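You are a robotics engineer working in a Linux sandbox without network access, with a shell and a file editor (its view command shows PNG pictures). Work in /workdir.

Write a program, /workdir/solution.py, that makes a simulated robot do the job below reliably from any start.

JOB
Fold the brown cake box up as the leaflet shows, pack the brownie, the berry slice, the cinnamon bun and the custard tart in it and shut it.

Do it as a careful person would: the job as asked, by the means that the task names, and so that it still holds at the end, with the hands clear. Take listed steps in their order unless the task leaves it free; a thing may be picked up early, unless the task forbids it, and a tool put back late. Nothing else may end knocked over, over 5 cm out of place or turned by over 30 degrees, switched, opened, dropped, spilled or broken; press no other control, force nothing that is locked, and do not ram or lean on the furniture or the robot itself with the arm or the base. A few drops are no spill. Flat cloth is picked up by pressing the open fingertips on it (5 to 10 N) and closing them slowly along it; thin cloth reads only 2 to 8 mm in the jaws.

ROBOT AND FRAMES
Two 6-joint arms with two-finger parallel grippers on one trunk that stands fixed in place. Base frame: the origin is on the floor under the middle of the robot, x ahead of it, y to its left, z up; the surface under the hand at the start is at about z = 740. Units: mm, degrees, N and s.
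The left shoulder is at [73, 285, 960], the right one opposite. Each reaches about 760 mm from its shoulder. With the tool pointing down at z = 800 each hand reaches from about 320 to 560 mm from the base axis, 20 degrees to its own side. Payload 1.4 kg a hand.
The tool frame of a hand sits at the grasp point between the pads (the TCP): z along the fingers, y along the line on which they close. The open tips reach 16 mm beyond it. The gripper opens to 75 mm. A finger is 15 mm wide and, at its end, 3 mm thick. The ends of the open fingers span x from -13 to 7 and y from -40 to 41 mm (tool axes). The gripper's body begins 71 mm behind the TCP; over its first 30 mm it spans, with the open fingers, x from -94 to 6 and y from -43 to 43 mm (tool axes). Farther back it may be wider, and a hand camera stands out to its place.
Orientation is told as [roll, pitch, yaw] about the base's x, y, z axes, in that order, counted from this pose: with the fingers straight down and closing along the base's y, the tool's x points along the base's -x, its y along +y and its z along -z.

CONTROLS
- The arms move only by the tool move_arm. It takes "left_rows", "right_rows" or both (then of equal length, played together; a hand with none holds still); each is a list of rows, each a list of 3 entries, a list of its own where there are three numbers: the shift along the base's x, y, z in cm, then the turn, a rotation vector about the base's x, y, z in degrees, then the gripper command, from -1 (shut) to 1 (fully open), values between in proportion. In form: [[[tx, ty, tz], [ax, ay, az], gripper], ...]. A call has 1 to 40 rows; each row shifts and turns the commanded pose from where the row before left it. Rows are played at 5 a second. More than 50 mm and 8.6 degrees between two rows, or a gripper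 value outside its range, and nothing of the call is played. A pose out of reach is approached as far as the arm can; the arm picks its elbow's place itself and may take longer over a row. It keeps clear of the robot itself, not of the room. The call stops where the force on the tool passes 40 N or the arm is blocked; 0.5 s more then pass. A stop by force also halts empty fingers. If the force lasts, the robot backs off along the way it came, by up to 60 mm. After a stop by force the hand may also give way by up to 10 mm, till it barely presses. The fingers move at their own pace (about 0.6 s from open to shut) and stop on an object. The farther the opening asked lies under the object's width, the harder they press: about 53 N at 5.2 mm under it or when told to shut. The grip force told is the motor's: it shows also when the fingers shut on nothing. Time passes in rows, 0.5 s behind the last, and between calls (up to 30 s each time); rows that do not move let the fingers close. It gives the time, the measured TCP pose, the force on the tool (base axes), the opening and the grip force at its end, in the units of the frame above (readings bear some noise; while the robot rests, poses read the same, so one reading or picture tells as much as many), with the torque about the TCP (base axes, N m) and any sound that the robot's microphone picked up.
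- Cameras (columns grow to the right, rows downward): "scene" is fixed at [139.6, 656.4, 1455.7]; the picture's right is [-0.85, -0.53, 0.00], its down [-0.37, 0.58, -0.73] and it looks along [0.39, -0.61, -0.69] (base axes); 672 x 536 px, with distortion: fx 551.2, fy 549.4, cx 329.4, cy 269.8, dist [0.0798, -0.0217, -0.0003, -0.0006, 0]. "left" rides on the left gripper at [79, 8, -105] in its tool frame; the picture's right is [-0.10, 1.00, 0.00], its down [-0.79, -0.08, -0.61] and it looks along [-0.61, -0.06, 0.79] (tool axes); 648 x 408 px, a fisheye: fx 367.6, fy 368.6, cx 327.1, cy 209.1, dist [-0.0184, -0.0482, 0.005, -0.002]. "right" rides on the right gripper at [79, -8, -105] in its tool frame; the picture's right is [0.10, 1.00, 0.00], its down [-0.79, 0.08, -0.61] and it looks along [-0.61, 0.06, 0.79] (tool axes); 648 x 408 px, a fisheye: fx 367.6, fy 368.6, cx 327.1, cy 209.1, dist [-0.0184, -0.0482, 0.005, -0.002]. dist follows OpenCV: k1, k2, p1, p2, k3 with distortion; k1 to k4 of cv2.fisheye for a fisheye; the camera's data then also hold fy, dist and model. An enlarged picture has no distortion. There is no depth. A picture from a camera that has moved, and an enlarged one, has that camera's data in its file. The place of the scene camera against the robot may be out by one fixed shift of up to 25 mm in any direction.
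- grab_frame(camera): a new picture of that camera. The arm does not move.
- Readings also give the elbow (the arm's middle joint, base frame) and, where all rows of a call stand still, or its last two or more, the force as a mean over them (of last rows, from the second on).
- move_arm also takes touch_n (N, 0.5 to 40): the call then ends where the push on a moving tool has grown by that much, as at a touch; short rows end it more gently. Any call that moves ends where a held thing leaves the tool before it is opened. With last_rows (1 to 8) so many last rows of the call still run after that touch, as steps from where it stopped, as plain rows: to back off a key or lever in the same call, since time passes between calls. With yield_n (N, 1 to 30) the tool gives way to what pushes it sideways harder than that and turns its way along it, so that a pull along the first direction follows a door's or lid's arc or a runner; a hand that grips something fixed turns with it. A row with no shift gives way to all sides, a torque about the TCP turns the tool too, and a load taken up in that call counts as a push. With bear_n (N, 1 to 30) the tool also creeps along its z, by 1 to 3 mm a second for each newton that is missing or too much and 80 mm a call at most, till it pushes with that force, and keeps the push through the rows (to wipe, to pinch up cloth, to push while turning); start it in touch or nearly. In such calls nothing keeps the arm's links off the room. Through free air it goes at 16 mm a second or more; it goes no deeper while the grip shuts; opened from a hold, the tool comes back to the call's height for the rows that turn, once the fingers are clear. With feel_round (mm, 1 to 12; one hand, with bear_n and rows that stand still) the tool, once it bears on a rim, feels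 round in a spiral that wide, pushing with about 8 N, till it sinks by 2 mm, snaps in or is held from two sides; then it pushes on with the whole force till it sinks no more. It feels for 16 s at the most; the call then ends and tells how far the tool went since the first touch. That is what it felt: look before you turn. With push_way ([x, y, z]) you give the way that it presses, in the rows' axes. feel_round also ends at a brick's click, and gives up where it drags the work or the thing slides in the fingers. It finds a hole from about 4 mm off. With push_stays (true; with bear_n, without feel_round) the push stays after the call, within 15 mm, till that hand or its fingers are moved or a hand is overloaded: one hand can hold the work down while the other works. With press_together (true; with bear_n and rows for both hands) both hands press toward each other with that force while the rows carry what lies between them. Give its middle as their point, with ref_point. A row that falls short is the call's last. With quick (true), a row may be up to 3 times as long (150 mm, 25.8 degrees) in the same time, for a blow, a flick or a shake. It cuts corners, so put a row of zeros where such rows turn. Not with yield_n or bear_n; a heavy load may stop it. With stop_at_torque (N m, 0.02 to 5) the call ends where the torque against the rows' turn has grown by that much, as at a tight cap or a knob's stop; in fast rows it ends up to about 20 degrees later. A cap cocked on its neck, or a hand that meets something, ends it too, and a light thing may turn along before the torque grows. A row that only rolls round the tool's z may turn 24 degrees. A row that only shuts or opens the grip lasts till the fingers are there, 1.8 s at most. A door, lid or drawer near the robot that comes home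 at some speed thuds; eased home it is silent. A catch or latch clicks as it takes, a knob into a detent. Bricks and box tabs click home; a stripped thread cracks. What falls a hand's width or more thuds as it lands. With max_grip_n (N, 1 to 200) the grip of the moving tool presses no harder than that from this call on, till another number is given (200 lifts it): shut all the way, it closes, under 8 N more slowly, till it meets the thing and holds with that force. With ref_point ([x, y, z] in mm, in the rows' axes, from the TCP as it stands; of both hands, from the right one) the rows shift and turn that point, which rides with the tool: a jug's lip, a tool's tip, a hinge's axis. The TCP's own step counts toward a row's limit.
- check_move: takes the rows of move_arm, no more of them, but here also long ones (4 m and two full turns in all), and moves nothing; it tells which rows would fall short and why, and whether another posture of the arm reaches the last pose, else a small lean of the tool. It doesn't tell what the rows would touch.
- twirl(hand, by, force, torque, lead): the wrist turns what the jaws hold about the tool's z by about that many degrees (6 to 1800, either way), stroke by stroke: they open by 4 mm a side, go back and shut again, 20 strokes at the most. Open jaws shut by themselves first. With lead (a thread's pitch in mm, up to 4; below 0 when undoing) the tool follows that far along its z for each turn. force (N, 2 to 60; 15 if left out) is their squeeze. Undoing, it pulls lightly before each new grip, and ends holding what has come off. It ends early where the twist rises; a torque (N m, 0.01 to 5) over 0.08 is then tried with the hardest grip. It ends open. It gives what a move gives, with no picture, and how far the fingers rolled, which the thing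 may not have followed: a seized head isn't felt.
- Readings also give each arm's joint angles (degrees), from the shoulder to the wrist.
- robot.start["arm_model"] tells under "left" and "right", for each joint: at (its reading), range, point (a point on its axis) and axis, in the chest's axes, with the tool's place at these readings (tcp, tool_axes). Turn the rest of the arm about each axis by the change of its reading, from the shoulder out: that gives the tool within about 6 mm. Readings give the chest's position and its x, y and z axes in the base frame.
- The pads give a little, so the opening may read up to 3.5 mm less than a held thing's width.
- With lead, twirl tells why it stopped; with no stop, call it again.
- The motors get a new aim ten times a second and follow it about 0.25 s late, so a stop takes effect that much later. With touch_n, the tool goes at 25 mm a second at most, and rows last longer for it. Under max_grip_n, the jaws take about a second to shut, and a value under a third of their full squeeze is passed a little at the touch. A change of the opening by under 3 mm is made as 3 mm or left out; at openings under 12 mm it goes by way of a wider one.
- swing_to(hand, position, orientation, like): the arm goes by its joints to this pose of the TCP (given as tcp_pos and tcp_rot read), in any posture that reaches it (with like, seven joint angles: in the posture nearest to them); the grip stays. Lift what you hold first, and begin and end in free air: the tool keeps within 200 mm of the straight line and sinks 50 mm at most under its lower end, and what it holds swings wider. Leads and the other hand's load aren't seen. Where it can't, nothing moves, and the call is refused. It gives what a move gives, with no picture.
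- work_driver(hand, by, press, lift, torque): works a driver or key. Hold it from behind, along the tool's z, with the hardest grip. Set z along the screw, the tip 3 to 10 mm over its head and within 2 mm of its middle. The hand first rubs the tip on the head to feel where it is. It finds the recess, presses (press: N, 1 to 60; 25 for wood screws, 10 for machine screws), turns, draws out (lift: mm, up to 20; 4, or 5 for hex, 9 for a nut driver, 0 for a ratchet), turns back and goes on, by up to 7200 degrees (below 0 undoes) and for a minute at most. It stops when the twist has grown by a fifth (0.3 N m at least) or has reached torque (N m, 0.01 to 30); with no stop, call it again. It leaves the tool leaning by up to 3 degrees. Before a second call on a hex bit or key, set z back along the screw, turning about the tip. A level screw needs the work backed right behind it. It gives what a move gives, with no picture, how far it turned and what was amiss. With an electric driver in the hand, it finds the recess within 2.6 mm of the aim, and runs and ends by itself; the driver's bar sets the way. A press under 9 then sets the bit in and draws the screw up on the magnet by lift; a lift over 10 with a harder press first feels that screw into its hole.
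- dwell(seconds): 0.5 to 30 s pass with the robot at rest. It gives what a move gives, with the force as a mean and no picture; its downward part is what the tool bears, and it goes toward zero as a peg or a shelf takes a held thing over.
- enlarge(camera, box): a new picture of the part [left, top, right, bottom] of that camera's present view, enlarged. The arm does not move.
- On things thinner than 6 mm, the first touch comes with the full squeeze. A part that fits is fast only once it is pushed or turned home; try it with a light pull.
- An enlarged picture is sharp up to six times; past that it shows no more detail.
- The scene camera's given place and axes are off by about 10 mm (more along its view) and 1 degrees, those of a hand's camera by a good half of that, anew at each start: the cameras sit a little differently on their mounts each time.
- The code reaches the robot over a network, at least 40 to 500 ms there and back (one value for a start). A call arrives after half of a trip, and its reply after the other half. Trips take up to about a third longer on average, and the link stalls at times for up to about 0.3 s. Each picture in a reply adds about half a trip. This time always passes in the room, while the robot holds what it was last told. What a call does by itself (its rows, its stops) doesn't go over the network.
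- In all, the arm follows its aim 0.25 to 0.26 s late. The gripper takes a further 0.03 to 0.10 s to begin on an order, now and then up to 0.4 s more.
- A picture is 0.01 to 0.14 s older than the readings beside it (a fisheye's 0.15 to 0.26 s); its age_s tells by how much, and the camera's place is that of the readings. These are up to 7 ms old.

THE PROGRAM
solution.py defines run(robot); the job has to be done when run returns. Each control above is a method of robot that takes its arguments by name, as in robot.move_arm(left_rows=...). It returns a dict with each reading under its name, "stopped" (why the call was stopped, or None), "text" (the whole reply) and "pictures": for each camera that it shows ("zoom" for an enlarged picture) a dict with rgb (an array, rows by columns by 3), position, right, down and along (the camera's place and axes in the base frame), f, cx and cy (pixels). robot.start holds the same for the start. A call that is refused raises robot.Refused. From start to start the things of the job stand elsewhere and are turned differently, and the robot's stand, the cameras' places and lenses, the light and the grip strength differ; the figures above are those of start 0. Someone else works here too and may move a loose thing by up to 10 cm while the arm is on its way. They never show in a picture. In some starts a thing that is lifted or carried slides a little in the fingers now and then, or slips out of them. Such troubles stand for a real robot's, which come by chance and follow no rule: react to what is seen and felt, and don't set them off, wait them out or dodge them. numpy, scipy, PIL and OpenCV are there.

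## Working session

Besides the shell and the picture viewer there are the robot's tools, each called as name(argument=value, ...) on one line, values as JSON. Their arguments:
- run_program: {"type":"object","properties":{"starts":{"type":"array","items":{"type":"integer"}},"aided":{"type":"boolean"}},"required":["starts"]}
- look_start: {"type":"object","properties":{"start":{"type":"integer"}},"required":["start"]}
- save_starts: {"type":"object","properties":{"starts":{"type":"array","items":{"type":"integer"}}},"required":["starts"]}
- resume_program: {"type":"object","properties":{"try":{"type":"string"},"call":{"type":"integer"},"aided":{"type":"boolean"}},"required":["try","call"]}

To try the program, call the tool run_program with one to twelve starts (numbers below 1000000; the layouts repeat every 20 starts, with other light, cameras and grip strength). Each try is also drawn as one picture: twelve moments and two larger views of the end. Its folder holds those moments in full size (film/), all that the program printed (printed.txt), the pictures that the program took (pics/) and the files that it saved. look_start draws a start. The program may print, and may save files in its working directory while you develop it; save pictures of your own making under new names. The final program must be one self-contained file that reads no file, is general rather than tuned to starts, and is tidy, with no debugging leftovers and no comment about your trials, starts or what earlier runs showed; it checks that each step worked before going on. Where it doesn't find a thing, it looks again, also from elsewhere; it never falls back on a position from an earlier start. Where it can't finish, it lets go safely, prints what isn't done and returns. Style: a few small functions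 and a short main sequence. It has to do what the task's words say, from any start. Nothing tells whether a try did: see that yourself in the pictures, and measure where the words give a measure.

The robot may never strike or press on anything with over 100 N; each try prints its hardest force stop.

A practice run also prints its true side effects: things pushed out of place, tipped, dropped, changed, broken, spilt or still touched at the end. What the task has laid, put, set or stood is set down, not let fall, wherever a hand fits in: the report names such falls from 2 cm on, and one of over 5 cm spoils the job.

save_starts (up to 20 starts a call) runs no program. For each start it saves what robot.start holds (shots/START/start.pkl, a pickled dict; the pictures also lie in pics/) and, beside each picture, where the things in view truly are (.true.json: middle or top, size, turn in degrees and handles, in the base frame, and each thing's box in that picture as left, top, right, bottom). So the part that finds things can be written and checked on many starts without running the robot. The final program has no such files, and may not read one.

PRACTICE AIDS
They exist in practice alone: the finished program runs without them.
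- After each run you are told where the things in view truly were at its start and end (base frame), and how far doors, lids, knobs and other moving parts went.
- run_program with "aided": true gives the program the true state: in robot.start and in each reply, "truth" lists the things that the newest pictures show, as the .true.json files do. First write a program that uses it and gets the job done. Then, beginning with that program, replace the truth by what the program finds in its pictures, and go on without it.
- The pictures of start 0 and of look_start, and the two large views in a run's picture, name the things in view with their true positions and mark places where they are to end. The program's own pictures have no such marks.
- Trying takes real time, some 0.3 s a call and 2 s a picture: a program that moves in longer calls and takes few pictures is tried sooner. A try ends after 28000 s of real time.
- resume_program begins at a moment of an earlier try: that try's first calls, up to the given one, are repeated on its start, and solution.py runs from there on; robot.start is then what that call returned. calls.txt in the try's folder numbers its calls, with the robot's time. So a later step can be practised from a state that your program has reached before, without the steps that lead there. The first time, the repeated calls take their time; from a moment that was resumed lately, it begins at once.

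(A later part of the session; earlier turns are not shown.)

View /workdir/tmp/v.png

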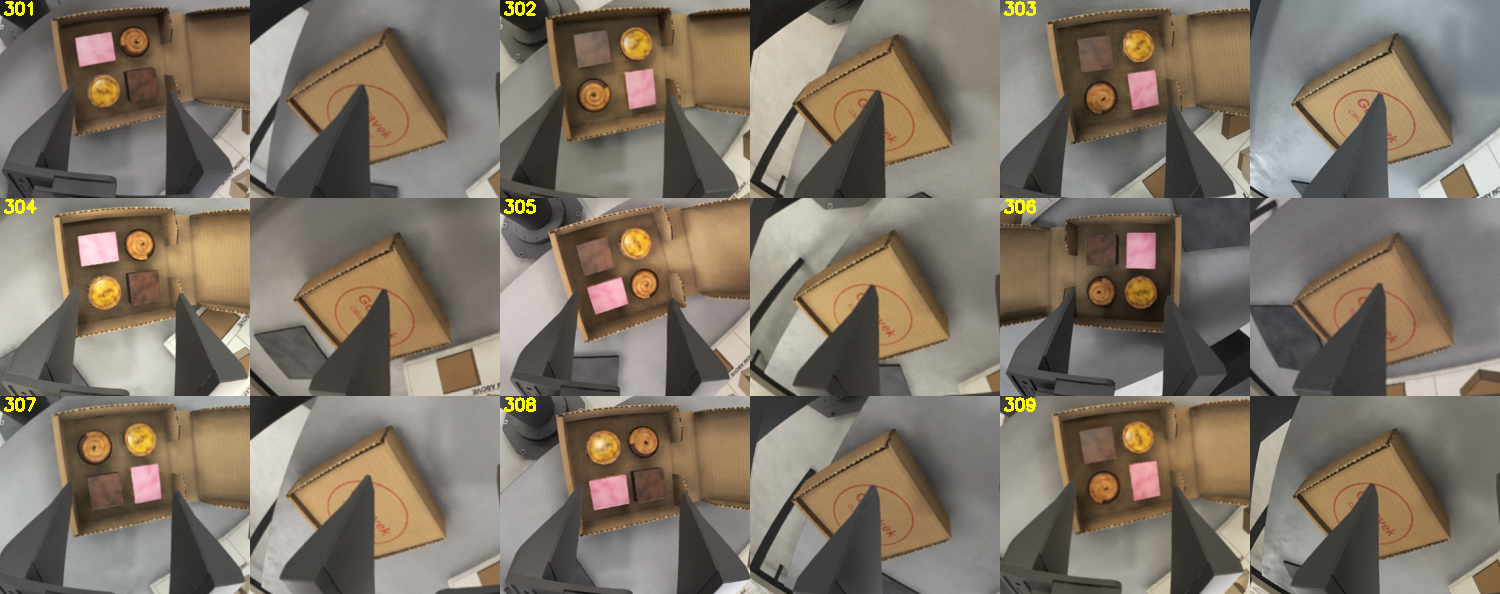

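View /workdir/tmp/m.png

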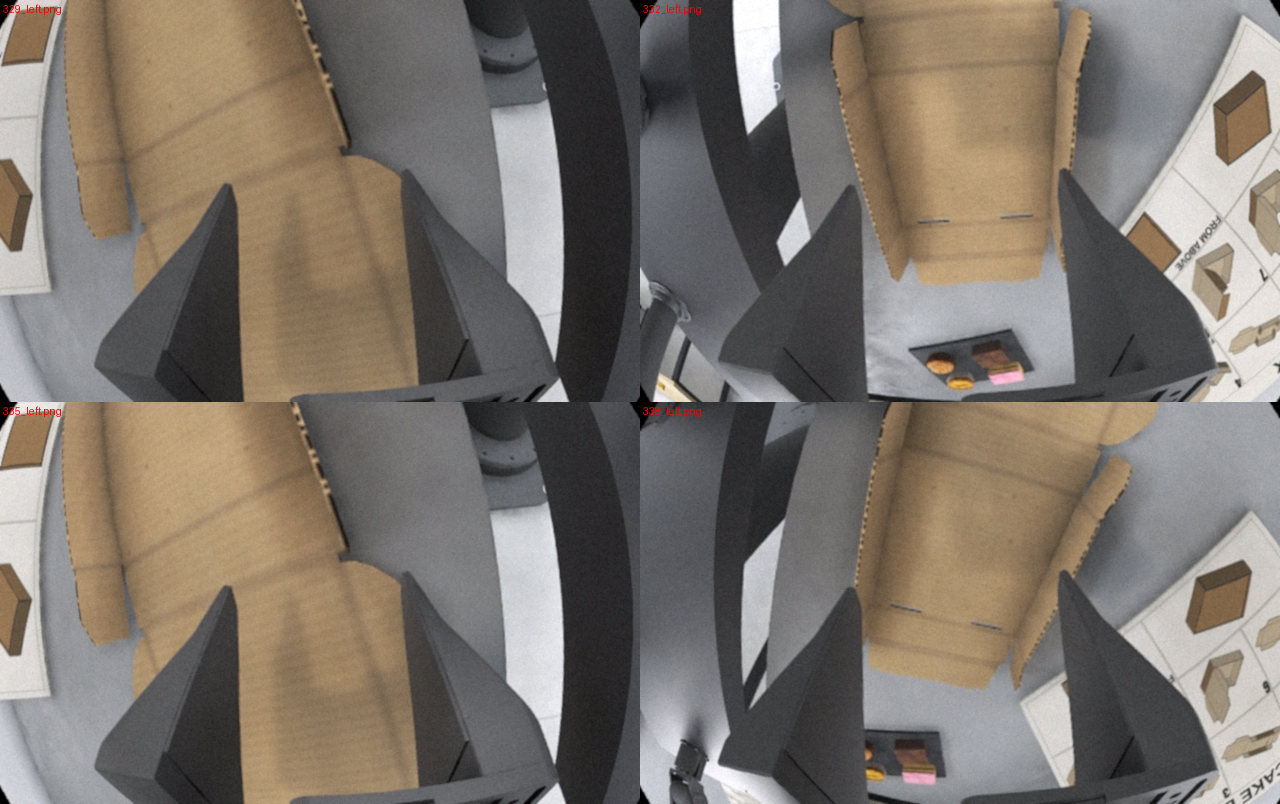

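```bash
cd /workdir && wc -l solution.py d3/*.py && cmp solution.py tmp/final_v1.py && echo same && cat d3/eye.py
```

```text
  1874 solution.py
   100 d3/arm.py
   153 d3/belief.py
   113 d3/blank.py
   195 d3/cakes.py
    95 d3/carry.py
    85 d3/close.py
   259 d3/core.py
   112 d3/dbg.py
    15 d3/e1.py
    19 d3/e2.py
    19 d3/e2_full.py
    40 d3/e3.py
    92 d3/eye.py
    81 d3/flaps.py
   116 d3/front.py
   110 d3/geo.py
   112 d3/lid.py
    24 d3/lint.py
    22 d3/main.py
    50 d3/off.py
   146 d3/rig.py
    50 d3/shut.py
    88 d3/sides.py
   141 d3/survey.py
  4111 total
same


# ---------------------------------------------------------------- seeing

BROWN, GRAIN = 0.22, 0.3
FINGER = [np.array([[6, 22.3, -46], [6.3, 17.8, -36], [5.3, 7.75, -9], [6.4, 2.8, 14]]), np.array([[6.5, 2, 15.3], [6.5, 0.8, 15.3]]),
          np.array([[4.5, 0, 16], [-5, 0, 16], [-18, 0.1, 2], [-37.3, 1.3, -20]])]


def prepare(pic):
    """Adds a picture's colours, its brightness and its brownness. The gripper at its foot, and all of about that hue, count as grey."""
    rgb = cv2.GaussianBlur(pic['rgb'].astype(np.float32), (0, 0), 0.8)
    hues = (rgb + 1) / (rgb.mean(2, keepdims=True) + 1)
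    plain = (np.abs(hues - np.median(hues[-25:, 220:440], axis=(0, 1))).max(2) < 0.07) & (rgb.max(2) < 245) & (rgb.min(2) > 15)
    rgb = np.where(rgb < 250, np.minimum(rgb / np.median(hues[plain][::9], axis=0), 255), rgb)
    pic['colour'], pic['grey'], pic['brown'] = rgb, rgb.mean(2), rgb[..., 0] - rgb[..., 2]
    return pic


def finger_outline(width):
    parts = [along(line, step) for line, step in zip(FINGER, (3, 0.3, 2.5))]
    P, ways = np.vstack([p[0] for p in parts]) + [0, width / 2, 0], np.vstack([p[1] for p in parts])
    return np.vstack([P, P * [1, -1, 1]]), np.vstack([-ways, ways * [1, -1, 1]])


def solve(residuals, x, information, rounds=2, soft=1.0):
    """Robust Gauss-Newton steps on residuals(x), with x expected near zero; gives x and its information."""
    for _ in range(rounds):
        r = residuals(x)
        J = np.column_stack([(residuals(x + d) - r) * 100 for d in np.eye(len(x)) / 100])
        step = np.zeros(len(x))
        for _ in range(6):
            w = 1 / (1 + ((r + J @ step) / soft)**2)
            H = J.T * w @ J * GRAIN / soft**2 + information
            step = -np.linalg.solve(H, J.T @ (w * r) * GRAIN / soft**2 + information @ x)
        x = x + step
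    return x, H


def camera_in_hand(pic, mount, width):
    """The share of the fingers' outline that a picture shows, and from that where the camera truly sits in the tool's frame."""
    P, ways = finger_outline(width)

    def seen(x):
        T = inv(mount @ twist(x))
        return image_normals(pic, apply(T, P), ways @ T[:3, :3].T)

    n = seen(np.zeros(6))[1]
    shifts = np.stack(np.meshgrid(*[np.arange(-21, 22, 1.5)] * 3), -1).reshape(-1, 3)
    uv, light = project(pic, apply(inv(mount), P[::2]) - shifts[:, None]), np.log(cv2.GaussianBlur(pic['grey'], (0, 0), 1.5) + 10)
    contrast = np.clip(sample(light, uv + 3 * n[::2]) - sample(light, uv - 3 * n[::2]), -0.5, 0.5).sum(1)
    x = np.r_[shifts[contrast.argmax()], 0, 0, 0]
    for reach in (6, 4, 3):
        (uv, n), s = seen(x), np.arange(-reach - 1, reach + 2.0)
        profile = sample(pic['grey'], uv[:, None] + s[:, None] * n[:, None])
        offset, height = best_step(profile[:, 2:] - profile[:, :-2], s[1:-1])
        goal, good = uv + offset[:, None] * n, height > 8
        x, _ = solve(lambda x: ((seen(x)[0] - goal) * n).sum(1)[good], x, np.diag(1 / np.array([8, 8, 8, 0.4, 0.4, 0.4])**2), soft=reach / 10)
    return np.mean(good & (np.abs(((seen(x)[0] - goal) * n).sum(1)) < 1)), mount @ twist(x)


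def hide_robot(pic, mount, width, body):
    """Marks what the camera's own gripper and the rest of the robot, balls in the camera's axes, leave clear of a picture."""
    covered = np.ones(pic['grey'].shape, np.uint8)
    cv2.circle(covered, (round(pic['cx']), round(pic['cy'])), round(0.94 * pic['f']), 0, -1)
    for *middle, radius in body:
        if middle[2] > radius:
            cv2.circle(covered, project(pic, np.array(middle)).astype(int).tolist(), int(pic['f'] * radius / np.linalg.norm(middle)), 1, -1)
    finger = np.vstack([FINGER[0], FINGER[2], [[-80, 0, -68], [7, 0, -72], [7, 25, -72], [7, 25, -58]]]) + [0, width / 2, 0]
    palm = np.array([[x, y, z] for x, z in ((9, -66), (9, -100), (-90, -70)) for y in np.linspace(-45, 45, 7)])
    for part in (finger, finger * [1, -1, 1], palm):
        cv2.fillConvexPoly(covered, cv2.convexHull(project(pic, apply(inv(mount), part)).astype(np.int32)), 1)
    pic['clear'] = ~grown(covered, 3)


def find_edges(pic, places, reach, skip):
    """Looks across each of the box's expected edges for the real one: index, pixel found, normal; and those sought."""
    i, uv, n, outline = visible_edges(pic, places)
    use = (outline | (reach <= 7)) & ~owned_by(skip)[i]
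    i, uv, n, outline = i[use], uv[use], n[use], outline[use]
    if not len(i):
        return i, uv, n, i
    s = np.arange(-reach - 3, reach + 4.0)
    at = uv[:, None] + s[:, None] * n[:, None]
    grey, brown = (sum(sample(pic[k], at + d * n[:, None, ::-1] * [1, -1]) for d in (-1.5, 0, 1.5)) / 3 for k in ('grey', 'brown'))
    tint, before, after = brown / (grey + 10), slice(0, -6), slice(6, None)
    drop = (brown[:, 2:-4] - brown[:, 4:-2]) * (tint[:, before] > BROWN) * (tint[:, after] < BROWN) * (grey[:, after] > 0.5 * grey[:, before])
    change = np.abs(grey[:, 2:-4] - grey[:, 4:-2]) * (tint[:, before] > BROWN) * (tint[:, after] > BROWN)
    offset, height = best_step(np.where(outline[:, None], drop, change), s[3:-3])
    goal = uv + offset[:, None] * n
    good = (height > 5) & (sample(pic['clear'].astype(np.float32), goal)[:] > 0.9)
    return i[good], goal[good], n[good], i
```

```bash
cd /workdir && cat d3/final.sh; echo ------; cat d3/all.sh; echo ------; cat tmp/p1.py | head -60; echo -----; cat runs/094_start300/printed.txt | tail -30; ls runs/094_start300/pics | tail -30
```

```text
#!/bin/bash
cd /workdir/d3
( cat head.txt; for m in geo arm blank eye belief rig core survey carry sides flaps front lid cakes close main; do cat $m.py; done ) | grep -v '# DEBUG$' | python3 -c "
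import sys,re; print(re.sub(r'\n{4,}','\n\n\n',sys.stdin.read()).rstrip())" > /workdir/solution.py
cd /workdir; python3 d3/lint.py; wc solution.py
------
#!/bin/bash
# all.sh [mark.pkl]
cd /workdir; F="carry.py sides.py flaps.py front.py lid.py $(cd d3; ls cakes.py close.py 2>/dev/null) e2.py"
if [ -n "$1" ]; then d3/mk.sh -r $1 $F; else d3/mk.sh $F; fi; python3 -m pyflakes solution.py 2>/dev/null | grep -v "redefinition\|RESUME"
------
import os,sys
os.environ['MODS']='geo arm blank eye belief rig core survey carry sides flaps front lid cakes close'
exec(open('d3/off.py').read()); exec(open('tmp/lays.py').read())
def marked(run,m):
    d=pickle.load(open(f'runs/{run}/mark_{m}.pkl','rb')); rig=Fake(); rig.__dict__.update(d['rig']); rig.belief.__dict__.update(d['belief']); rig.busy=set(); return rig
if __name__=='__main__' and len(sys.argv)==1:
  for run in ('090_start91','090_start111'):
    rig=marked(run,'f'); rig.belief.mean[rig.belief.at['box']]=[404,83,740,0,0,-17]; rig.food=[]
    print(rig.belief.mean[rig.belief.at['right']])
    cake=pose([234,-215,FOOT],rot(Z,132+90))
    arm=balls('left',PARK['left'],0); tr=partial(pack_tracks,'berry slice',cake,SLOTS[3])
    got={k:l for l,k,w in choices(rig,'right',tr)}
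    for k,t in tr(rig.belief.box(),rig.belief.angles()):
        if k in got: print(k,round(got[k]),why(rig,'right',t,rig.belief.box(),rig.belief.angles(),(),arm))
-----
Another try to raise the left side wall: the left hand ran into something.
Another try to fold an ear in: the left hand does not see the box.
Another try to fold an ear in: the left hand does not see the box.
Another try to fold an ear in: the left hand does not see the box.
Another try to fold an ear in: the left hand does not see the box.
Another try to fold an ear in: the left hand does not see the box.
Another try to fold an ear in: the left hand does not see the box.
Another try to fold an ear in: the left hand does not see the box.
Stopped: could not fold an ear in. Not done: fold the ears in; fold the front wall up and roll the inner wall over; raise the back wall and the lid; fold the wings and the tuck in; pack the cakes; shut the lid.
299_left.json
299_left.png
302_left.json
302_left.png
305_left.json
305_left.png
307_left.json
307_left.png
310_left.json
310_left.png
313_left.json
313_left.png
316_left.json
316_left.png
318_left.json
318_left.png
321_left.json
321_left.png
324_left.json
324_left.png
327_left.json
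327_left.png
329_left.json
329_left.png
332_left.json
332_left.png
335_left.json
335_left.png
338_left.json
338_left.png
```

```bash
cd /workdir && cat d3/rig.py d3/core.py
```

```text
# ---------------------------------------------------------------- the robot

TIP = np.array([0, 0, 16.0])


class Trouble(Exception):
    """A step did not work."""


class Rig:
    """The robot, moved by where its hands truly are."""

    def __init__(self, robot):
        self.robot, self.last, self.belief = robot, robot.start, Belief()
        self.command = {hand: self.reading(hand) for hand in SIDE}
        self.opening = {hand: 75.0 for hand in SIDE}
        self.told = {hand: inv(self.reading(hand)) @ camera_pose(robot.start['pictures'][hand]) for hand in SIDE}
        self.mount, self.mount_fit, self.looked_from = dict(self.told), dict.fromkeys(SIDE, 0), dict(self.command)
        self.leaflet, self.food, self.cakes, self.table_edge, self.slate, self.view = [], [], {}, 0, None, None
        self.busy, self.clicks, self.grip_key, self.grasp, self.last_key, self.failed_key = set(), 0, None, None, None, None
        for hand in SIDE:
            self.fit_mount(hand, prepare(robot.start['pictures'][hand]))

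    def fit_mount(self, hand, pic):
        """Takes a camera's place on its hand from the picture that shows the open fingers best."""
        if self.mount_fit[hand] < 0.8 and self.width(hand) > 50:
            fit, mount = camera_in_hand(pic, self.told[hand], self.width(hand))
            if fit > self.mount_fit[hand]:
                self.mount_fit[hand], self.mount[hand] = fit, mount

    def reading(self, hand):
        return pose(self.last[hand + '_tcp_pos'], Rotation.from_euler('xyz', self.last[hand + '_tcp_rot'], degrees=True).as_matrix() @ DOWN)

    def joints(self, hand):
        return np.delete(np.array(self.last[hand + '_joint angles'], float), 2)

    def width(self, hand):
        return min(75.0, self.last[hand + '_width'])

    def tool(self, hand):
        """Where the tool truly is."""
        return self.reading(hand) @ twist(self.belief.error(hand, self.joints(hand)) @ self.belief.mean)

    def joints_for(self, hand, T):
        q = self.belief.joints(hand, T)
        if not np.isnan(q[0]):
            q = ik(hand, T @ inv(twist(self.belief.error(hand, q) @ self.belief.mean)))
        if np.isnan(q[0]):
            raise Trouble(f'the {hand} hand cannot reach {T[:3, 3].round()}')
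        return in_range(q)

    def aim(self, hand, T, force=None, at=TIP):
        """The pose to command so that the soft arm comes to T, pushing with that force at that point of the tool."""
        q = self.joints_for(hand, T)
        return fk(hand, q if force is None else in_range(q + torques(hand, q, force, at) / STIFFNESS))

    def steps(self, hand, way, step, turn):
        """Divides a list of (commanded pose, opening) into rows' worth."""
        steps, last = [], self.command[hand]
        for T, opening in way:
            shift, spin = T[:3, 3] - last[:3, 3], untwist(T @ inv(last))[3:]
            n = int(max(np.linalg.norm(shift) / step, np.linalg.norm(spin) / turn)) + 1
            steps += [(pose(last[:3, 3] + shift * i / n, twist(np.r_[0, 0, 0, spin * i / n])[:3, :3] @ last[:3, :3]), opening) for i in range(1, n + 1)]
            last = T
        return steps

    def row(self, hand, T, opening):
        shift, spin = T[:3, 3] - self.command[hand][:3, 3], untwist(T @ inv(self.command[hand]))[3:]
        self.command[hand], self.opening[hand] = T, opening
        return [(shift / 10).tolist(), spin.tolist(), float(np.clip(opening / 37.5 - 1, -1, 1))]

    def play(self, ways, step=40, turn=8, wait=0, **options):
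        """Moves one hand or both along their ways; false if they did not get to the end."""
        while ways:
            steps = {hand: self.steps(hand, way, step, turn) for hand, way in ways.items()}
            count = max(map(len, steps.values())) + wait
            steps = {hand: s + s[-1:] * (count - len(s)) for hand, s in steps.items()}
            self.last = self.robot.move_arm(**{hand + '_rows': [self.row(hand, *s) for s in steps[hand][:40]] for hand in steps}, **options)
            note(self, ways)  # DEBUG
            text, played = self.last['text'], 40
            self.clicks += text.count('click')
            if short := re.search(r'out of reach\D*(\d+)', text):
                self.command.update({hand: self.reading(hand) if f'{hand} hand out of' in text else s[int(short[1]) - 1][0] for hand, s in steps.items()})
                return False
            if self.last['stopped']:
                holding = {hand: [(self.command[hand], self.opening[hand])] for hand in self.busy - set(ways)}
                self.command = {hand: self.reading(hand) for hand in SIDE}
                if 'left the tool' not in text or not self.play(holding, step=15):
                    return False
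                played = int(re.search(r'stopped in row (\d+)', text)[1]) - 1
            ways, wait = {hand: s[played:] for hand, s in steps.items() if s[played:]}, 0
        return True

    def go(self, hand, T, opening=None, force=None, at=TIP, **options):
        return self.play({hand: [(self.aim(hand, T, force, at), self.opening[hand] if opening is None else opening)]}, **options)

    def grip(self, hand, opening, **options):
        return self.play({hand: [(self.command[hand], opening)]}, **options)

    def settle(self, hand, T, within=0.8):
        """Takes up what the joints' friction leaves of a move through free air."""
        for _ in range(4):
            if np.linalg.norm(apply(self.tool(hand), TIP) - apply(T, TIP)) < within:
                break
            q = ik(hand, self.command[hand]) + self.joints_for(hand, T) - ik(hand, self.reading(hand))
            if np.isnan(q[0]) or not self.play({hand: [(fk(hand, in_range(q)), self.opening[hand])]}):
                break

    def push(self, hand):
        return -np.array(self.last[hand + '_ft_force'])

    def picture(self, hand):
        """A new picture, and the function that gives its camera's true pose from the belief's mean."""
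        self.last = {**self.last, **self.robot.grab_frame(camera=hand)}
        pic, other = prepare(self.last['pictures'][hand]), OTHER[hand]
        self.fit_mount(hand, pic)
        read, error = camera_pose(pic) @ inv(self.told[hand]), self.belief.error(hand, self.joints(hand))
        keep = 0.9 * np.exp(-np.linalg.norm(untwist(inv(self.looked_from[hand]) @ read) / [150, 150, 150, 40, 40, 40]))
        self.belief.loosen((hand, 'slack'), SLACK * np.sqrt(1 - keep**2), keep)
        self.looked_from[hand] = read

        def camera(mean):
            return read @ twist(error @ mean) @ self.mount[hand]

        body = np.vstack([balls(other, self.joints(other), self.width(other)), CHEST])
        body[:, :3] = apply(inv(camera(self.belief.mean)), body[:, :3])
        hide_robot(pic, self.mount[hand], self.width(hand), body)
        return pic, camera

    def look(self, hand, shifted=3.0, spans=(0, 130)):
        """Brings the belief up to date with a picture of the box, which may have shifted. False if it is not found."""
        pic, camera = self.picture(hand)
        self.belief.loosen('box', np.array([1, 1, 0, 0, 0, 0.4]) * shifted)
        for crease in ('back', 'lid') * int(self.belief.angles()['lid'] > 15):
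            self.belief.loosen(crease, np.sqrt(np.maximum(0, 9 - self.belief.spread(crease)**2)))
        for span in spans:
            belief = deepcopy(self.belief)
            found = belief.update(pic, camera, span)
            noted(self, hand, pic, camera, belief, span)  # DEBUG
            if found:
                self.belief.mean, self.belief.cov = belief.mean, belief.cov
                break
        self.view = pic, camera(self.belief.mean)
        return found


# ---------------------------------------------------------------- planning
# A track is a list of parts, a part a list of (pose, opening); the first part brings the hand to the card.
# A step offers its tracks as tracks(box, angles), each under a key.

ELBOW_ROOM = 35
PARK = {hand: ik(hand, pose([250, 560 * s, 960], rot(Z, 50 * s) @ DOWN)) for hand, s in SIDE.items()}


def tool_pose(tips, way, camera):
    """The tool with the middle of its fingertips at a point, pointing this way, its camera toward that side."""
    z = unit(way)
    x = unit(camera - np.dot(camera, z) * z)
    return pose(np.asarray(tips, float) - 16 * z, np.column_stack([x, np.cross(z, x), z]))


def back(T, by):
    return T @ pose(-by * Z)


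def above(T, by):
    return pose(by * Z) @ T


def at_height(T, z):
    return above(T, z - T[2, 3])


def cards(box, angles, but=()):
    """The panels that stand off the table, as solids."""
    return [SHAPES[name][0] @ inv(box @ T) for name, T in folded(angles).items() if name not in but and apply(T, SHAPES[name][1])[:, 2].max() > 9]


def likely_cards(belief, box):
    """The card as solids, with the flaps that are not known at several angles."""
    spreads = {crease: belief.spread(crease)[0] for crease in belief.unsure() if belief.spread(crease)[0] > 9}
    return [solid for k in ((-1.6, 0, 1.6) if spreads else (0,))
            for solid in cards(box, {crease: angle + k * spreads.get(crease, 0) for crease, angle in belief.angles().items()})]


def other_arm(rig, hand):
    """Balls on the other arm, where it holds something or else where it is parked."""
    hand = OTHER[hand]
    return balls(hand, rig.joints(hand) if hand in rig.busy else PARK[hand], rig.width(hand))


def spare(rig, b, card):
    """The room round an arm's balls, in mm; a mm from the card counts as 3."""
    palm = b[:-11][b[:-11, 3] > 12]
    return min(clearance(b[:-3], BODY + rig.leaflet + rig.food), 3 * clearance(b, card), gap(palm, b[-3:]), (palm[:, 2] - palm[:, 3]).min() - TABLE + 10)


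def choices(rig, hand, tracks, moving=(), box=None):
    """(room, key, balls on the arm's way) for each track that the hand could take; a degree left to a joint counts as 3 mm."""
    box, angles = rig.belief.box() if box is None else box, rig.belief.angles()
    whole, still = likely_cards(rig.belief, box), cards(box, angles, moving)
    for key, track in tracks(box, angles):
        stops = [(T, width, still if i else whole) for i, part in enumerate(track) for T, width in part[:-1:max(1, len(part) // 4)] + part[-1:]]
        joints = [rig.belief.joints(hand, T) for T, _, _ in stops]
        least = min(min(3 * margin(q), 2 * (q[2] - 30)) for q in joints)
        if least > 0:
            way = [balls(hand, q, width, T) for q, (T, width, _) in zip(joints, stops)]
            yield min(least, *(spare(rig, b, stop[2]) for b, stop in zip(way, stops))) - 9 * (key == rig.failed_key), key, np.vstack(way)


def first_best(plans, enough):
    """Of plans that begin with their room, the first with enough, or else that with the most."""
    best = (-np.inf, None, None)
    for plan in plans:
        best = max(best, plan, key=lambda plan: plan[0])
        if best[0] >= enough:
            break
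    return best


def roomiest(options, arm, enough=30):
    return first_best(((min(least, gap(way, arm) - ELBOW_ROOM), key, way) for least, key, way in options), enough)


def roomiest_pair(lefts, rights, enough=25):
    """(room, the left hand's key, the right one's) for two hands that work at once."""
    lefts, rights = (sorted(options, key=lambda option: -min(option[0], enough)) for options in (lefts, rights))
    best = (-np.inf, None, None)
    for left, right in product(lefts, rights):
        if min(left[0], right[0], enough) > best[0]:
            best = max(best, (min(left[0], right[0], gap(left[2], right[2]) - ELBOW_ROOM), left[1], right[1]), key=lambda plan: plan[0])
    return best


def standing_room(rig, box, angles):
    """The room that the box would have on the table at this place."""
    P = apply(box, edge_points(folded(angles), slice(None, None, 3))[0])
    walls = apply(box, [[-87, -45, 0], [-87, 45, 0], [0, 91, 0]])[:, 0].min() - rig.table_edge
    return min(clearance(np.c_[P, np.zeros(len(P))], BODY + rig.leaflet + rig.food), walls + 25)


def best_place(rig, usual, work, enough=25, turn=8):
    """A place for the box near the usual (x, y, yaw), with room for it and, by work(box), for the hands."""
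    offsets = np.array(list(product(range(-3, 4), range(-3, 4), range(-3, 4) if turn else [0])))
    best, now, angles = (-np.inf, None), rig.belief.box(), rig.belief.angles()
    for offset in offsets[np.argsort((offsets**2).sum(1), kind='stable')]:
        x, y, yaw = usual + offset * [20, 25, turn]
        box = pose([x, y, now[2, 3]], rot(Z, yaw))
        least = min(standing_room(rig, B, angles) + more for B, more in zip(between(now, box, 3)[1:], (15, 0)))
        if least > best[0]:
            best = max(best, (min(least, work(box)), box), key=lambda b: b[0])
        if best[0] > enough - 1.5 * (offset**2).sum():
            break
    print('  place room %.0f' % best[0], untwist(best[1])[[0, 1, 5]])  # DEBUG
    return needs_room(best)[0]


# ---------------------------------------------------------------- moving

def follow(rig, hand, part, force=None, **options):
    if not rig.play({hand: [(rig.aim(hand, T, force), width) for T, width in part]}, **options):
        raise Trouble(f'the {hand} hand ran into something')


def joint_path(corners):
    """Joint angles a row apart, from the first of these to the last."""
    return [q for a, b in zip(corners, corners[1:]) if np.abs(b - a).max() > 0.01
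            for q in np.linspace(a, b, int(np.abs((b - a) / [4.5, 4.5, 5, 7, 7, 7]).max()) + 2)[1:]]


def travel(rig, hand, goal, width):
    """Swings the arm to these joint angles, raised as far as it takes to clear what is in the way."""
    start, card, arm = rig.joints(hand), likely_cards(rig.belief, rig.belief.box()), balls(OTHER[hand], rig.joints(OTHER[hand]), 75)

    def raised(first, second, bend):
        up = np.array([0, -1, bend, 1 - bend, 0, 0])
        return joint_path([start, *np.clip([start + first * up, goal + second * up], LOW + 3, HIGH - 3), goal])

    def cost(path):
        return sum(max(0, 70 - min(spare(rig, b, card), gap(b, arm) - ELBOW_ROOM))**2 for b in (balls(hand, q, 75) for q in path)) + 300 * len(path)

    if np.abs(goal - start).max() > 1:
        path = min((raised(a, b, bend) for a in (0, 12, 28) for b in (0, 12, 28) for bend in (0, 0.6)), key=cost)
        rig.play({hand: [(fk(hand, q), width) for q in path]}, step=48, turn=8.4, max_grip_n=200)
        rig.command[hand] = rig.reading(hand)
        if np.abs(rig.joints(hand) - goal).max() > 12:
            raise Trouble(f'the {hand} arm did not get through')


def park(rig, hand):
    if hand not in rig.busy and np.abs(rig.joints(hand) - PARK[hand]).max() > 6:
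        travel(rig, hand, PARK[hand], 75)


def choose(rig, hand, tracks, moving=()):
    return needs_room(roomiest(choices(rig, hand, tracks, moving), other_arm(rig, hand)))[0]


def needs_room(plan):
    if len(plan) != 2: said('  room %.0f' % plan[0], *[p for p in plan[1:] if isinstance(p, tuple)])  # DEBUG
    if plan[0] < -10:
        raise Trouble('there is no room to work')
    return plan[1:]


def go_to(rig, hand, tracks, key):
    park(rig, OTHER[hand])
    rig.last_key = key
    start, width = dict(tracks(rig.belief.box(), rig.belief.angles()))[key][0][0]
    travel(rig, hand, rig.joints_for(hand, start), width)


def approach(rig, hand, tracks, key):
    """Goes to the start of a track and looks there. Gives the track as the box is then seen."""
    belief, before = rig.belief, rig.belief.box()
    go_to(rig, hand, tracks, key)
    if not rig.look(hand):
        raise Trouble(f'the {hand} hand does not see the box')
    if np.linalg.norm(untwist(inv(before) @ belief.box()) * [1, 1, 1, 0, 0, 2]) > 35:
        raise Trouble('the box has been moved')
    return dict(tracks(belief.box(), belief.angles()))[key]


def press(rig, hand, T, force, at=TIP, deepest=15):
    """Builds up this push, a mostly downward one, at that point of the tool, over the pose T and not far under it."""
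    for _ in range(8):
        pressed, height = -rig.push(hand)[2], (rig.tool(hand) - T)[2, 3]
        if pressed > -force[2] - 4 or height < -deepest:
            break
        rig.go(hand, above(T, height), force=force * min(1, (pressed + 10) / -force[2]), at=at, step=8)


def withdraw(rig, hand):
    """Eases off, opens the hand and draws it back and up, or else up and away from the trunk."""
    T, opening = rig.reading(hand), min(75, rig.width(hand) + 27)
    if np.abs(rig.joints(hand) - PARK[hand]).max() > 6:
        way = [(T, rig.opening[hand]), *[(T, opening)] * 3, (above(back(T, 50), 35), opening)]
        if not rig.play({hand: way}, step=15, max_grip_n=200):
            rig.play({hand: [(pose([15, 0, 80]) @ T, opening)]}, step=15)
    rig.busy.discard(hand)


def let_go(rig):
    rig.failed_key = rig.last_key
    for hand in SIDE:
        withdraw(rig, hand)
        rig.belief.loosen(hand, ARM_ERRORS / 4)


def between(A, B, count):
    """Poses from A to B, both lying flat."""
    turn = untwist(B @ inv(A))[5]
    return [pose(A[:3, 3] + f * (B - A)[:3, 3], rot(Z, f * turn) @ A[:3, :3]) for f in np.linspace(0, 1, count)]


class Stance:
    """A hand's way of working at a crease. In the crease's frame x points outward, away from the floor of the box.
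    The fingers close along x, the camera lies toward c * y, and the hand leans toward the camera.
    Pad 1 is the outer one, pad -1 the inner one, 0 their middle."""

    def __init__(self, rig, hand, box, crease, offset, c, lean):
        _, at, axis, _ = PANELS[crease]
        self.rig, self.hand, self.crease, self.c, self.lean = rig, hand, crease, c, lean
        self.frame = box @ pose(np.array([*at, 0]) + offset * np.abs(axis), np.column_stack([np.cross(Z, axis), -axis, Z]))

    def corner(self, pad, width):
        return np.array([np.interp(self.lean, [-5, 5], [-5, 6.5]), self.c * pad * width / 2, 16])

    def pose(self, x, z, width=0, tilt=0, pad=-1):
        """The tool's pose with that pad's tip at (x, z), the hand tilted inward."""
        R = rot(Y, -tilt) @ rot(X, -self.c * self.lean) @ np.column_stack([self.c * Y, self.c * X, -Z])
        return self.frame @ pose([x, 0, z] - R @ self.corner(pad, width), R)

    def part(self, keys):
        return [(self.pose(*key), key[2]) for key in keys]

    def stop(self, x, z, width=0, tilt=0, pad=-1, force=(0, 0), opening=None):
        aim = self.rig.aim(self.hand, self.pose(x, z, width, tilt, pad), self.frame[:3, [0, 2]] @ force, self.corner(pad, width))
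        return aim, width if opening is None else opening

    def go(self, *stops, **options):
        if not self.rig.play({self.hand: stops}, **options):
            raise Trouble(f'the {self.hand} hand ran into something')

    def width(self):
        return self.rig.width(self.hand)

    def tip(self, pad=-1, more=0):
        return apply(inv(self.frame) @ self.rig.tool(self.hand), self.corner(pad, self.width() + more))[[0, 2]]

    def tilt(self):
        return np.degrees(np.arcsin(self.c * self.rig.tool(self.hand)[2, 1]))

    def push(self):
        return self.rig.push(self.hand) @ self.frame[:3, [0, 2]]


def stances(rig, hand, crease, offsets, leans, parts):
    """The tracks that these parts, lists of (x, z, width, tilt), give in each stance."""
    def tracks(box, angles):
        for key in ((offset, c, lean) for lean in leans for offset in offsets for c in (-1, 1)):
            yield key, [Stance(rig, hand, box, crease, *key).part(keys) for keys in parts]
    return tracks
```

```bash
cd /workdir && cat d3/belief.py d3/off.py d3/flaps.py d3/main.py
```

```text
# ---------------------------------------------------------------- what is known

CREASES = [name for name in PANELS if name != 'floor' and name[0] != 'tab']
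ARM_ERRORS = np.array([1, 1, 1, 2, 2, 2, 5, 5, 3])  # of the six joints and of the shoulder's place
SLACK = np.array([1.3, 1.3, 1.3, 0.3, 0.3, 0.3])
TABLE = 740.0


class Belief:
    """One Gaussian over the errors of the arms, the box's place and its crease angles."""

    def __init__(self):
        spreads = {'box': [150, 150, 4, 0.2, 0.2, 30], **{name: [0.05] for name in CREASES}}
        for hand in SIDE:
            spreads[hand], spreads[hand, 'slack'] = ARM_ERRORS, SLACK
        ends = np.cumsum([len(s) for s in spreads.values()])
        self.at = {name: np.arange(end - len(s), end) for (name, s), end in zip(spreads.items(), ends)}
        self.mean, self.cov = np.zeros(ends[-1]), np.diag(np.concatenate(list(spreads.values()))**2)
        self.mean[self.at['box'][:3]] = 380, 120, TABLE

    def box(self, m=None):
        return twist((self.mean if m is None else m)[self.at['box']])

    def angles(self, m=None):
        return {name: (self.mean if m is None else m)[self.at[name][0]] for name in CREASES}

    def spread(self, name):
        return np.sqrt(np.diag(self.cov)[self.at[name]])

    def unsure(self):
        return [name for name in CREASES if self.spread(name)[0] > 5]

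    def lid_down(self):
        """Whether the lid lies flush with the walls, where it shows no edges of its own."""
        return self.angles()['back'] > max(80, 176 - self.angles()['lid'])

    def error(self, hand, q):
        """The matrix that gives, from the mean, how far the tool truly lies from its reading at these joint angles."""
        T, points, axes = chain(hand, q)
        A = np.zeros((6, len(self.mean)))
        shift = np.vstack([np.radians(np.cross(axes, T[:3, 3] - points)), np.eye(3)])
        A[:, self.at[hand]] = np.hstack([shift @ T[:3, :3], np.vstack([axes, np.zeros((3, 3))]) @ T[:3, :3]]).T
        A[:, self.at[hand, 'slack']] = np.eye(6)
        return A

    def joints(self, hand, T):
        """About the joint readings at which the tool truly has this pose."""
        error = self.mean[self.at[hand]]
        return ik(hand, pose(-error[6:]) @ T) - error[:6]

    def loosen(self, name, spread, keep=1.0):
        i = self.at[name]
        self.mean[i] *= keep
        self.cov[i] *= keep
        self.cov[:, i] *= keep
        self.cov[i, i] += np.square(spread)

    def expect(self, crease, angle, spread):
        self.loosen(crease, spread, keep=0)
        self.mean[self.at[crease]] = angle

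    def expect_all(self, guesses):
        for crease, guess in guesses.items():
            self.expect(crease, *guess)

    def places(self, m, camera):
        T = inv(camera(m)) @ self.box(m)
        return {name: T @ place for name, place in folded(self.angles(m)).items()}

    def fit(self, pic, camera, start, reaches, skip=()):
        """Fits the box's edges to a picture; camera(mean) is its pose. Gives mean, covariance, and the edges matched and sought."""
        x, H = start - self.mean, inv(self.cov)
        for reach in reaches:
            i, goal, n, sought = find_edges(pic, self.places(self.mean + x, camera), reach, skip)

            def residuals(x):
                return ((project(pic, edge_points(self.places(self.mean + x, camera), i)[0]) - goal) * n).sum(1)

            if len(i) < 10:
                return self.mean, self.cov, i[:0], sought
            x, H = solve(residuals, x, inv(self.cov), rounds=1, soft=max(reach / 5, 0.7))
        return self.mean + x, inv(H), i[np.abs(residuals(x)) < 1.2], sought

    def search(self, pic, camera, span):
        """The mean with the box shifted and turned to where its outline best parts brown from not brown."""
        places, view = self.places(self.mean, camera), inv(camera(self.mean))
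        P, ways = edge_points(places, slice(None, None, 9))
        P = np.vstack([P + s * unit(np.cross(ways, P)) for s in (-11, 11)])
        card = np.isfinite(cast(places, unit(P))[0])
        P, weight = apply(inv(places['floor']), P), np.where(card, 1 / card.sum(), -0.7 / (~card).sum())
        tint = pic['brown'] / (pic['grey'] + 10)
        score = np.where(pic['clear'], np.where((tint > BROWN) & (tint < 0.9), 1, -1), 0).astype(np.float32)
        score = np.pad(cv2.GaussianBlur(score, (0, 0), 3), 1)
        shifts = np.stack(np.meshgrid(*[np.arange(-span, span + 1, 10.0)] * 2, [0]), -1).reshape(-1, 3)
        best = (-np.inf, None)
        for turn in range(-48, 49, 4):
            m = self.mean.copy()
            m[self.at['box'][5]] += turn
            fits = sample(score, project(pic, apply(view, apply(self.box(m), P) + shifts[:, None])) + 1) @ weight
            m[self.at['box'][:3]] += shifts[fits.argmax()]
            best = max(best, (fits.max(), m), key=lambda b: b[0])
        return best[1]

    def scan(self, pic, camera, mean, creases, middles, reaches):
        """The mean with these creases at the angles, so far about those middles, that best explain what is brown and how it is shaded."""
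        at = [self.at[crease][0] for crease in creases]
        counts = np.minimum(2 * (reaches // 5) + 3, 2 * (350**(1 / len(at)) // 2) + 1)
        tried = np.array(list(product(*[np.linspace(-r, r, int(n)) for r, n in zip(reaches, counts)]))) + middles
        means = np.tile(mean, (len(tried), 1))
        means[:, at] = tried
        options, moving = [self.places(m, camera) for m in means], owned_by(families(creases))
        uv = np.vstack([project(pic, edge_points(places, moving)[0][::3]) for places in options])
        swept = cv2.fillConvexPoly(np.zeros(pic['grey'].shape, np.uint8), cv2.convexHull(uv.astype(np.int32)), 1)
        rows, cols = np.nonzero(grown(swept, 4) & pic['clear'])
        if len(rows) < 200:
            return mean
        rows, cols = np.random.default_rng(0).permutation(np.c_[rows, cols])[:2500].T
        sight, light = rays(pic, np.c_[cols, rows]), np.log(pic['grey'][rows, cols] + 10)
        brown = pic['brown'][rows, cols] > BROWN * (pic['grey'][rows, cols] + 10)
        costs = 2 * ((tried - self.mean[at])**2 / self.cov[at, at]).sum(1)
        for i, places in enumerate(options):
            far, face = cast(places, sight)
            card = np.isfinite(far)
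            shades = [light[card & brown & (face == f)] for f in np.unique(face[card & brown])]
            costs[i] += (card != brown).sum() + sum(np.minimum(np.abs(s - np.median(s)), 0.4).sum() * 2 for s in shades)
        return means[costs.argmin()]

    def update(self, pic, camera, span):
        """Takes in a picture, in which the box may lie that far from where it is expected. False if the box is not found."""
        self.loosen('box', np.array([1, 1, 0, 0, 0, 0.2]) * span)
        unsure, start = self.unsure(), self.search(pic, camera, span) if span else self.mean
        mean, cov, matched, sought = self.fit(pic, camera, start, (40, 25, 12, 6, 3) if self.spread('box')[0] > 5 else (20, 12, 6, 3), families(unsure))
        if unsure:
            before = {crease: (self.angles()[crease], self.spread(crease)[0]) for crease in unsure}
            for wall in dict.fromkeys(map(wall_of, unsure)):
                group = [crease for crease in unsure if wall_of(crease) == wall]
                middles, spreads = np.transpose([before[crease] for crease in group])
                mean = self.scan(pic, camera, mean, group, middles, 2 * spreads)
                for crease in group * (len(group) > 2):
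                    mean = self.scan(pic, camera, mean, [crease], self.angles(mean)[crease], np.array([before[crease][1]]))
            for crease in unsure:
                self.expect(crease, self.angles(mean)[crease], 5)
            mean, cov, matched, sought = self.fit(pic, camera, mean, (12, 7, 4, 3))
        self.mean, self.cov = mean, cov
        for crease in unsure:
            edges = owned_by([member for member in family(crease) if member == crease or member not in unsure])
            if edges[matched].sum() < max(7, 0.45 * edges[sought].sum()) and not (crease == 'lid' and self.lid_down()):
                self.expect(crease, *before[crease])
        known = ~owned_by(families(self.unsure()))
        self.score = known[matched].sum(), known[sought].sum()  # DEBUG
        return known[matched].sum() > max(25, 0.5 * known[sought].sum())
import json,pickle,os,sys,time
_d='/workdir/d3'
for _f in os.environ.get('MODS','geo').split(): exec(open(f'{_d}/{_f}.py').read())
np.set_printoptions(precision=2,suppress=True,linewidth=170)
def load(f):
    p=json.load(open(f.replace('.png','.json')))
    p={k:(np.array(v,float) if isinstance(v,list) else v) for k,v in p.items()}
    p['rgb']=cv2.imread(f)[:,:,::-1].copy(); return p
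def save(f,rgb): cv2.imwrite(f,np.ascontiguousarray(rgb[:,:,::-1]))
def start(i):
    s=pickle.load(open(f'/workdir/shots/{i}/start.pkl','rb')); th={}
    for c in('scene','left','right'):
        for x in json.load(open(f'/workdir/shots/{i}/pics/000_{c}.true.json'))['things']: th[x['name'].replace('brown cake box','').strip()]=x
    return s,th
def sheet(ims,cols,f,scale=1):
    ims=[cv2.resize(i,None,fx=scale,fy=scale,interpolation=cv2.INTER_AREA) if scale!=1 else i for i in ims]
    h=max(i.shape[0] for i in ims);w=max(i.shape[1] for i in ims)
    W=np.full((h*((len(ims)+cols-1)//cols),w*cols,3),255,np.uint8)
    for k,i in enumerate(ims): W[k//cols*h:k//cols*h+i.shape[0],k%cols*w:k%cols*w+i.shape[1]]=i if i.ndim==3 else i[...,None]
    save(f,W)
def dots(im,uv,col=(0,255,255),r=1):
    for p in uv:
        if np.all(np.abs(p)<5000): cv2.circle(im,tuple((p*8).astype(int).tolist()),int(r*8),col,-1,cv2.LINE_AA,3)
    return im
def tool_of(r,h): return pose(r[h+'_tcp_pos'],Rotation.from_euler('xyz',r[h+'_tcp_rot'],degrees=True).as_matrix()@DOWN)
class Fake:
    failed_key=None
    def __init__(s): s.leaflet,s.food,s.cakes,s.table_edge,s.busy,s.belief,s.slate=[],[],{},0,set(),Belief(),None
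    def width(s,h): return 0
def B(x,y,yaw): return pose([x,y,740],rot(Z,yaw))
def angs(**k):
    a={n:0 for n in CREASES}
    for n in CREASES:
        for key,v in k.items():
            if key in (n, n[0]): a[n]=v
    return a
def why(rig,hand,track,box,A,moving,arm):
    worst={}
    for i,part in enumerate(track):
        for j,(T,w) in enumerate(part):
            q=ik(hand,T)
            if np.isnan(q[0]): worst['reach']=(-99,i,j); continue
            b=balls(hand,q,w); palm=b[:-11][b[:-11,3]>12]; m=np.minimum(q-LOW,HIGH-q)
            d={'j%d'%(k+1):3*m[k] for k in range(6)}
            d.update(elbow=2*(q[2]-30),body=clearance(b[:-3],BODY+rig.leaflet+rig.food),card=3*clearance(b,cards(box,A,moving if i else ())),arm=gap(b,arm)-35,own=gap(palm,b[-3:]),table=(palm[:,2]-palm[:,3]).min()-TABLE+10)
            for k,v in d.items():
                if v<worst.get(k,(30,))[0]: worst[k]=(v,i,j)
    return ' '.join('%s %.0f@%d.%d'%(k,*v) for k,v in sorted(worst.items(),key=lambda x:x[1][0])[:3])

def said(*a): pass


# ---------------------------------------------------------------- ears and wings

def flap_pose(name, r, z, lean, c):
    """The tool's pose on the flat blank, pointing along a flap's crease, r out from it and z inward of the card."""
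    _, at, axis, _ = PANELS[name]
    way, station = (-name[1] * X, 120) if name[0] == 'ear' else (-Y, 282)
    out = np.cross(Z, axis)
    return tool_pose([*at, CARD / 2] - station * way + r * out + z * Z, rot(np.cross(way, out), lean) @ way, c * out)


def roll_tracks(name, mosts, box, angles):
    """Pinches a flap, turns it about its crease and back to where it will rest, and lets go."""
    carrier, radius = (('side', name[1]), 46) if name[0] == 'ear' else ('back', 32)
    for most, ahead, raised, lean, c in product(mosts, (12, 30), (0, 20, -15) if carrier == 'back' else (0, -8), (0, -20, 15, -35), (-1, 1)):
        def at(a, f=1):
            return box @ folded({**angles, carrier: angles[carrier] + raised * f, name: a})[name] @ flap_pose(name, radius + 2 * c, 0, lean, c)

        now, rest = angles[name] + ahead, 0.6 * most - 6
        yield (most, ahead, raised, lean, c), (
            [(back(at(now, 0), 50), 62), (at(now, 0), 62)], [(at(a, min(1, i / 6)), 0) for i, a in enumerate(np.linspace(now, most, 13))],
            [(at(a, f), 0) for a, f in zip(np.linspace(most, rest, 7), np.linspace(1, 0, 7))], [(at(rest, 0), 28), (back(at(rest, 0), 50), 28)])


def fork_tracks(name, box, angles):
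    """Straddles the lid, clear of the tuck, and sweeps a wing down on it, going on for the arms' give."""
    for lean, c in product((0, -25, 25), (-1, 1)):
        def at(r, inside, outside, out=0):
            return back(box @ folded(angles)['lid'] @ flap_pose(name, r + 6 * c, (inside - outside) / 2, lean, c), out), inside + outside

        yield (lean, c), ([at(12, 40, 28, 75), at(50, 34, 28, 45), at(50, 30, 28)], [at(18, 32, 28), at(-1, 34, 26), at(-19, 31, 16), at(-34, 22, 11)],
                          [at(-28, 44, 20), at(12, 48, 20), at(37, 48, 20), at(37, 48, 20, 45), at(12, 40, 28, 75)])


def reach_flap(rig, name, tracks):
    """Brings the open left hand to a flap; gives the rest of its track."""
    moving = family(wall_of(name))
    come, *rest = approach(rig, 'left', tracks, choose(rig, 'left', tracks, moving))
    follow(rig, 'left', come, step=20)
    for crease in moving:
        rig.belief.loosen(crease, 12 if PANELS[crease][0] == name else {'back': 7, 'lid': 7, 'tuck': 4.5}.get(crease, 1.5))
    now = rig.belief.angles()[name]
    rig.belief.expect(name, (now + 95) / 2, abs(95 - now) / 4 + 6)
    return rest


def roll_flap(rig, name, tracks, force=0, rest=None):
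    """Rolls a flap over, bearing down with that force. If it stays in the fingers, it should spring back to about that rest."""
    turn, unturn, leave = reach_flap(rig, name, tracks)
    pinch(rig, 'left')
    follow(rig, 'left', turn[:-3], -min(force, 10) * Z, step=12, turn=6)
    follow(rig, 'left', turn[-3:], -force * Z, step=12, turn=6)
    print('  rolled %.0f w%.1f' % (tang(name), rig.width('left')), rig.push('left').round())  # DEBUG
    if rest and rig.width('left') > 1.2:
        rig.belief.expect(name, rest, 7)
    follow(rig, 'left', unturn, step=12)
    rig.grip('left', leave[0][1], wait=2)
    follow(rig, 'left', leave, step=20)


def squeeze_flap(rig, name):
    sweep, leave = reach_flap(rig, name, partial(fork_tracks, name))
    follow(rig, 'left', sweep, step=8)
    pinch(rig, 'left', 30)
    print('  squeezed %.0f w%.1f' % (tang(name), rig.width('left')))  # DEBUG
    if 3.8 < rig.width('left') < 10:
        rig.belief.expect(name, 97, 7)
    rig.grip('left', leave[0][1], max_grip_n=200, wait=2)
    follow(rig, 'left', leave, step=15)


def fold_ear(rig, name, attempt):
    tracks = partial(roll_tracks, name, (166,) if rig.belief.angles()[name] > 45 else (166, 120))
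    make_room(rig, [tracks], family(wall_of(name)))
    roll_flap(rig, name, tracks, 10)


def fold_ears(rig):
    for name in product(['ear'], (-1, 1), (1, -1)):
        until(rig, 'fold an ear in', past(rig, name, 85), partial(fold_ear, rig, name), 7)


# ---------------------------------------------------------------- the job

STEPS = {'find the box and the cakes': survey, 'fold the side walls up': raise_sides, 'fold the ears in': fold_ears,
         'fold the front wall up and roll the inner wall over': raise_front, 'raise the back wall and the lid': raise_lid,
         'fold the wings and the tuck in': fold_lid_flaps, 'pack the cakes': pack_cakes, 'shut the lid': shut_box}


def run(robot):
    rig, to_do = Rig(robot), dict(STEPS)
    try:
        for task, step in STEPS.items():
            step(rig)
            del to_do[task]
        print('The box is folded, packed and shut.')
    except (Trouble, robot.Refused) as trouble:
        print(f'Stopped: {trouble}. Not done: {"; ".join(to_do)}.')
        let_go(rig)
    for hand in SIDE:
        with suppress(Trouble, robot.Refused):
            park(rig, hand)
```

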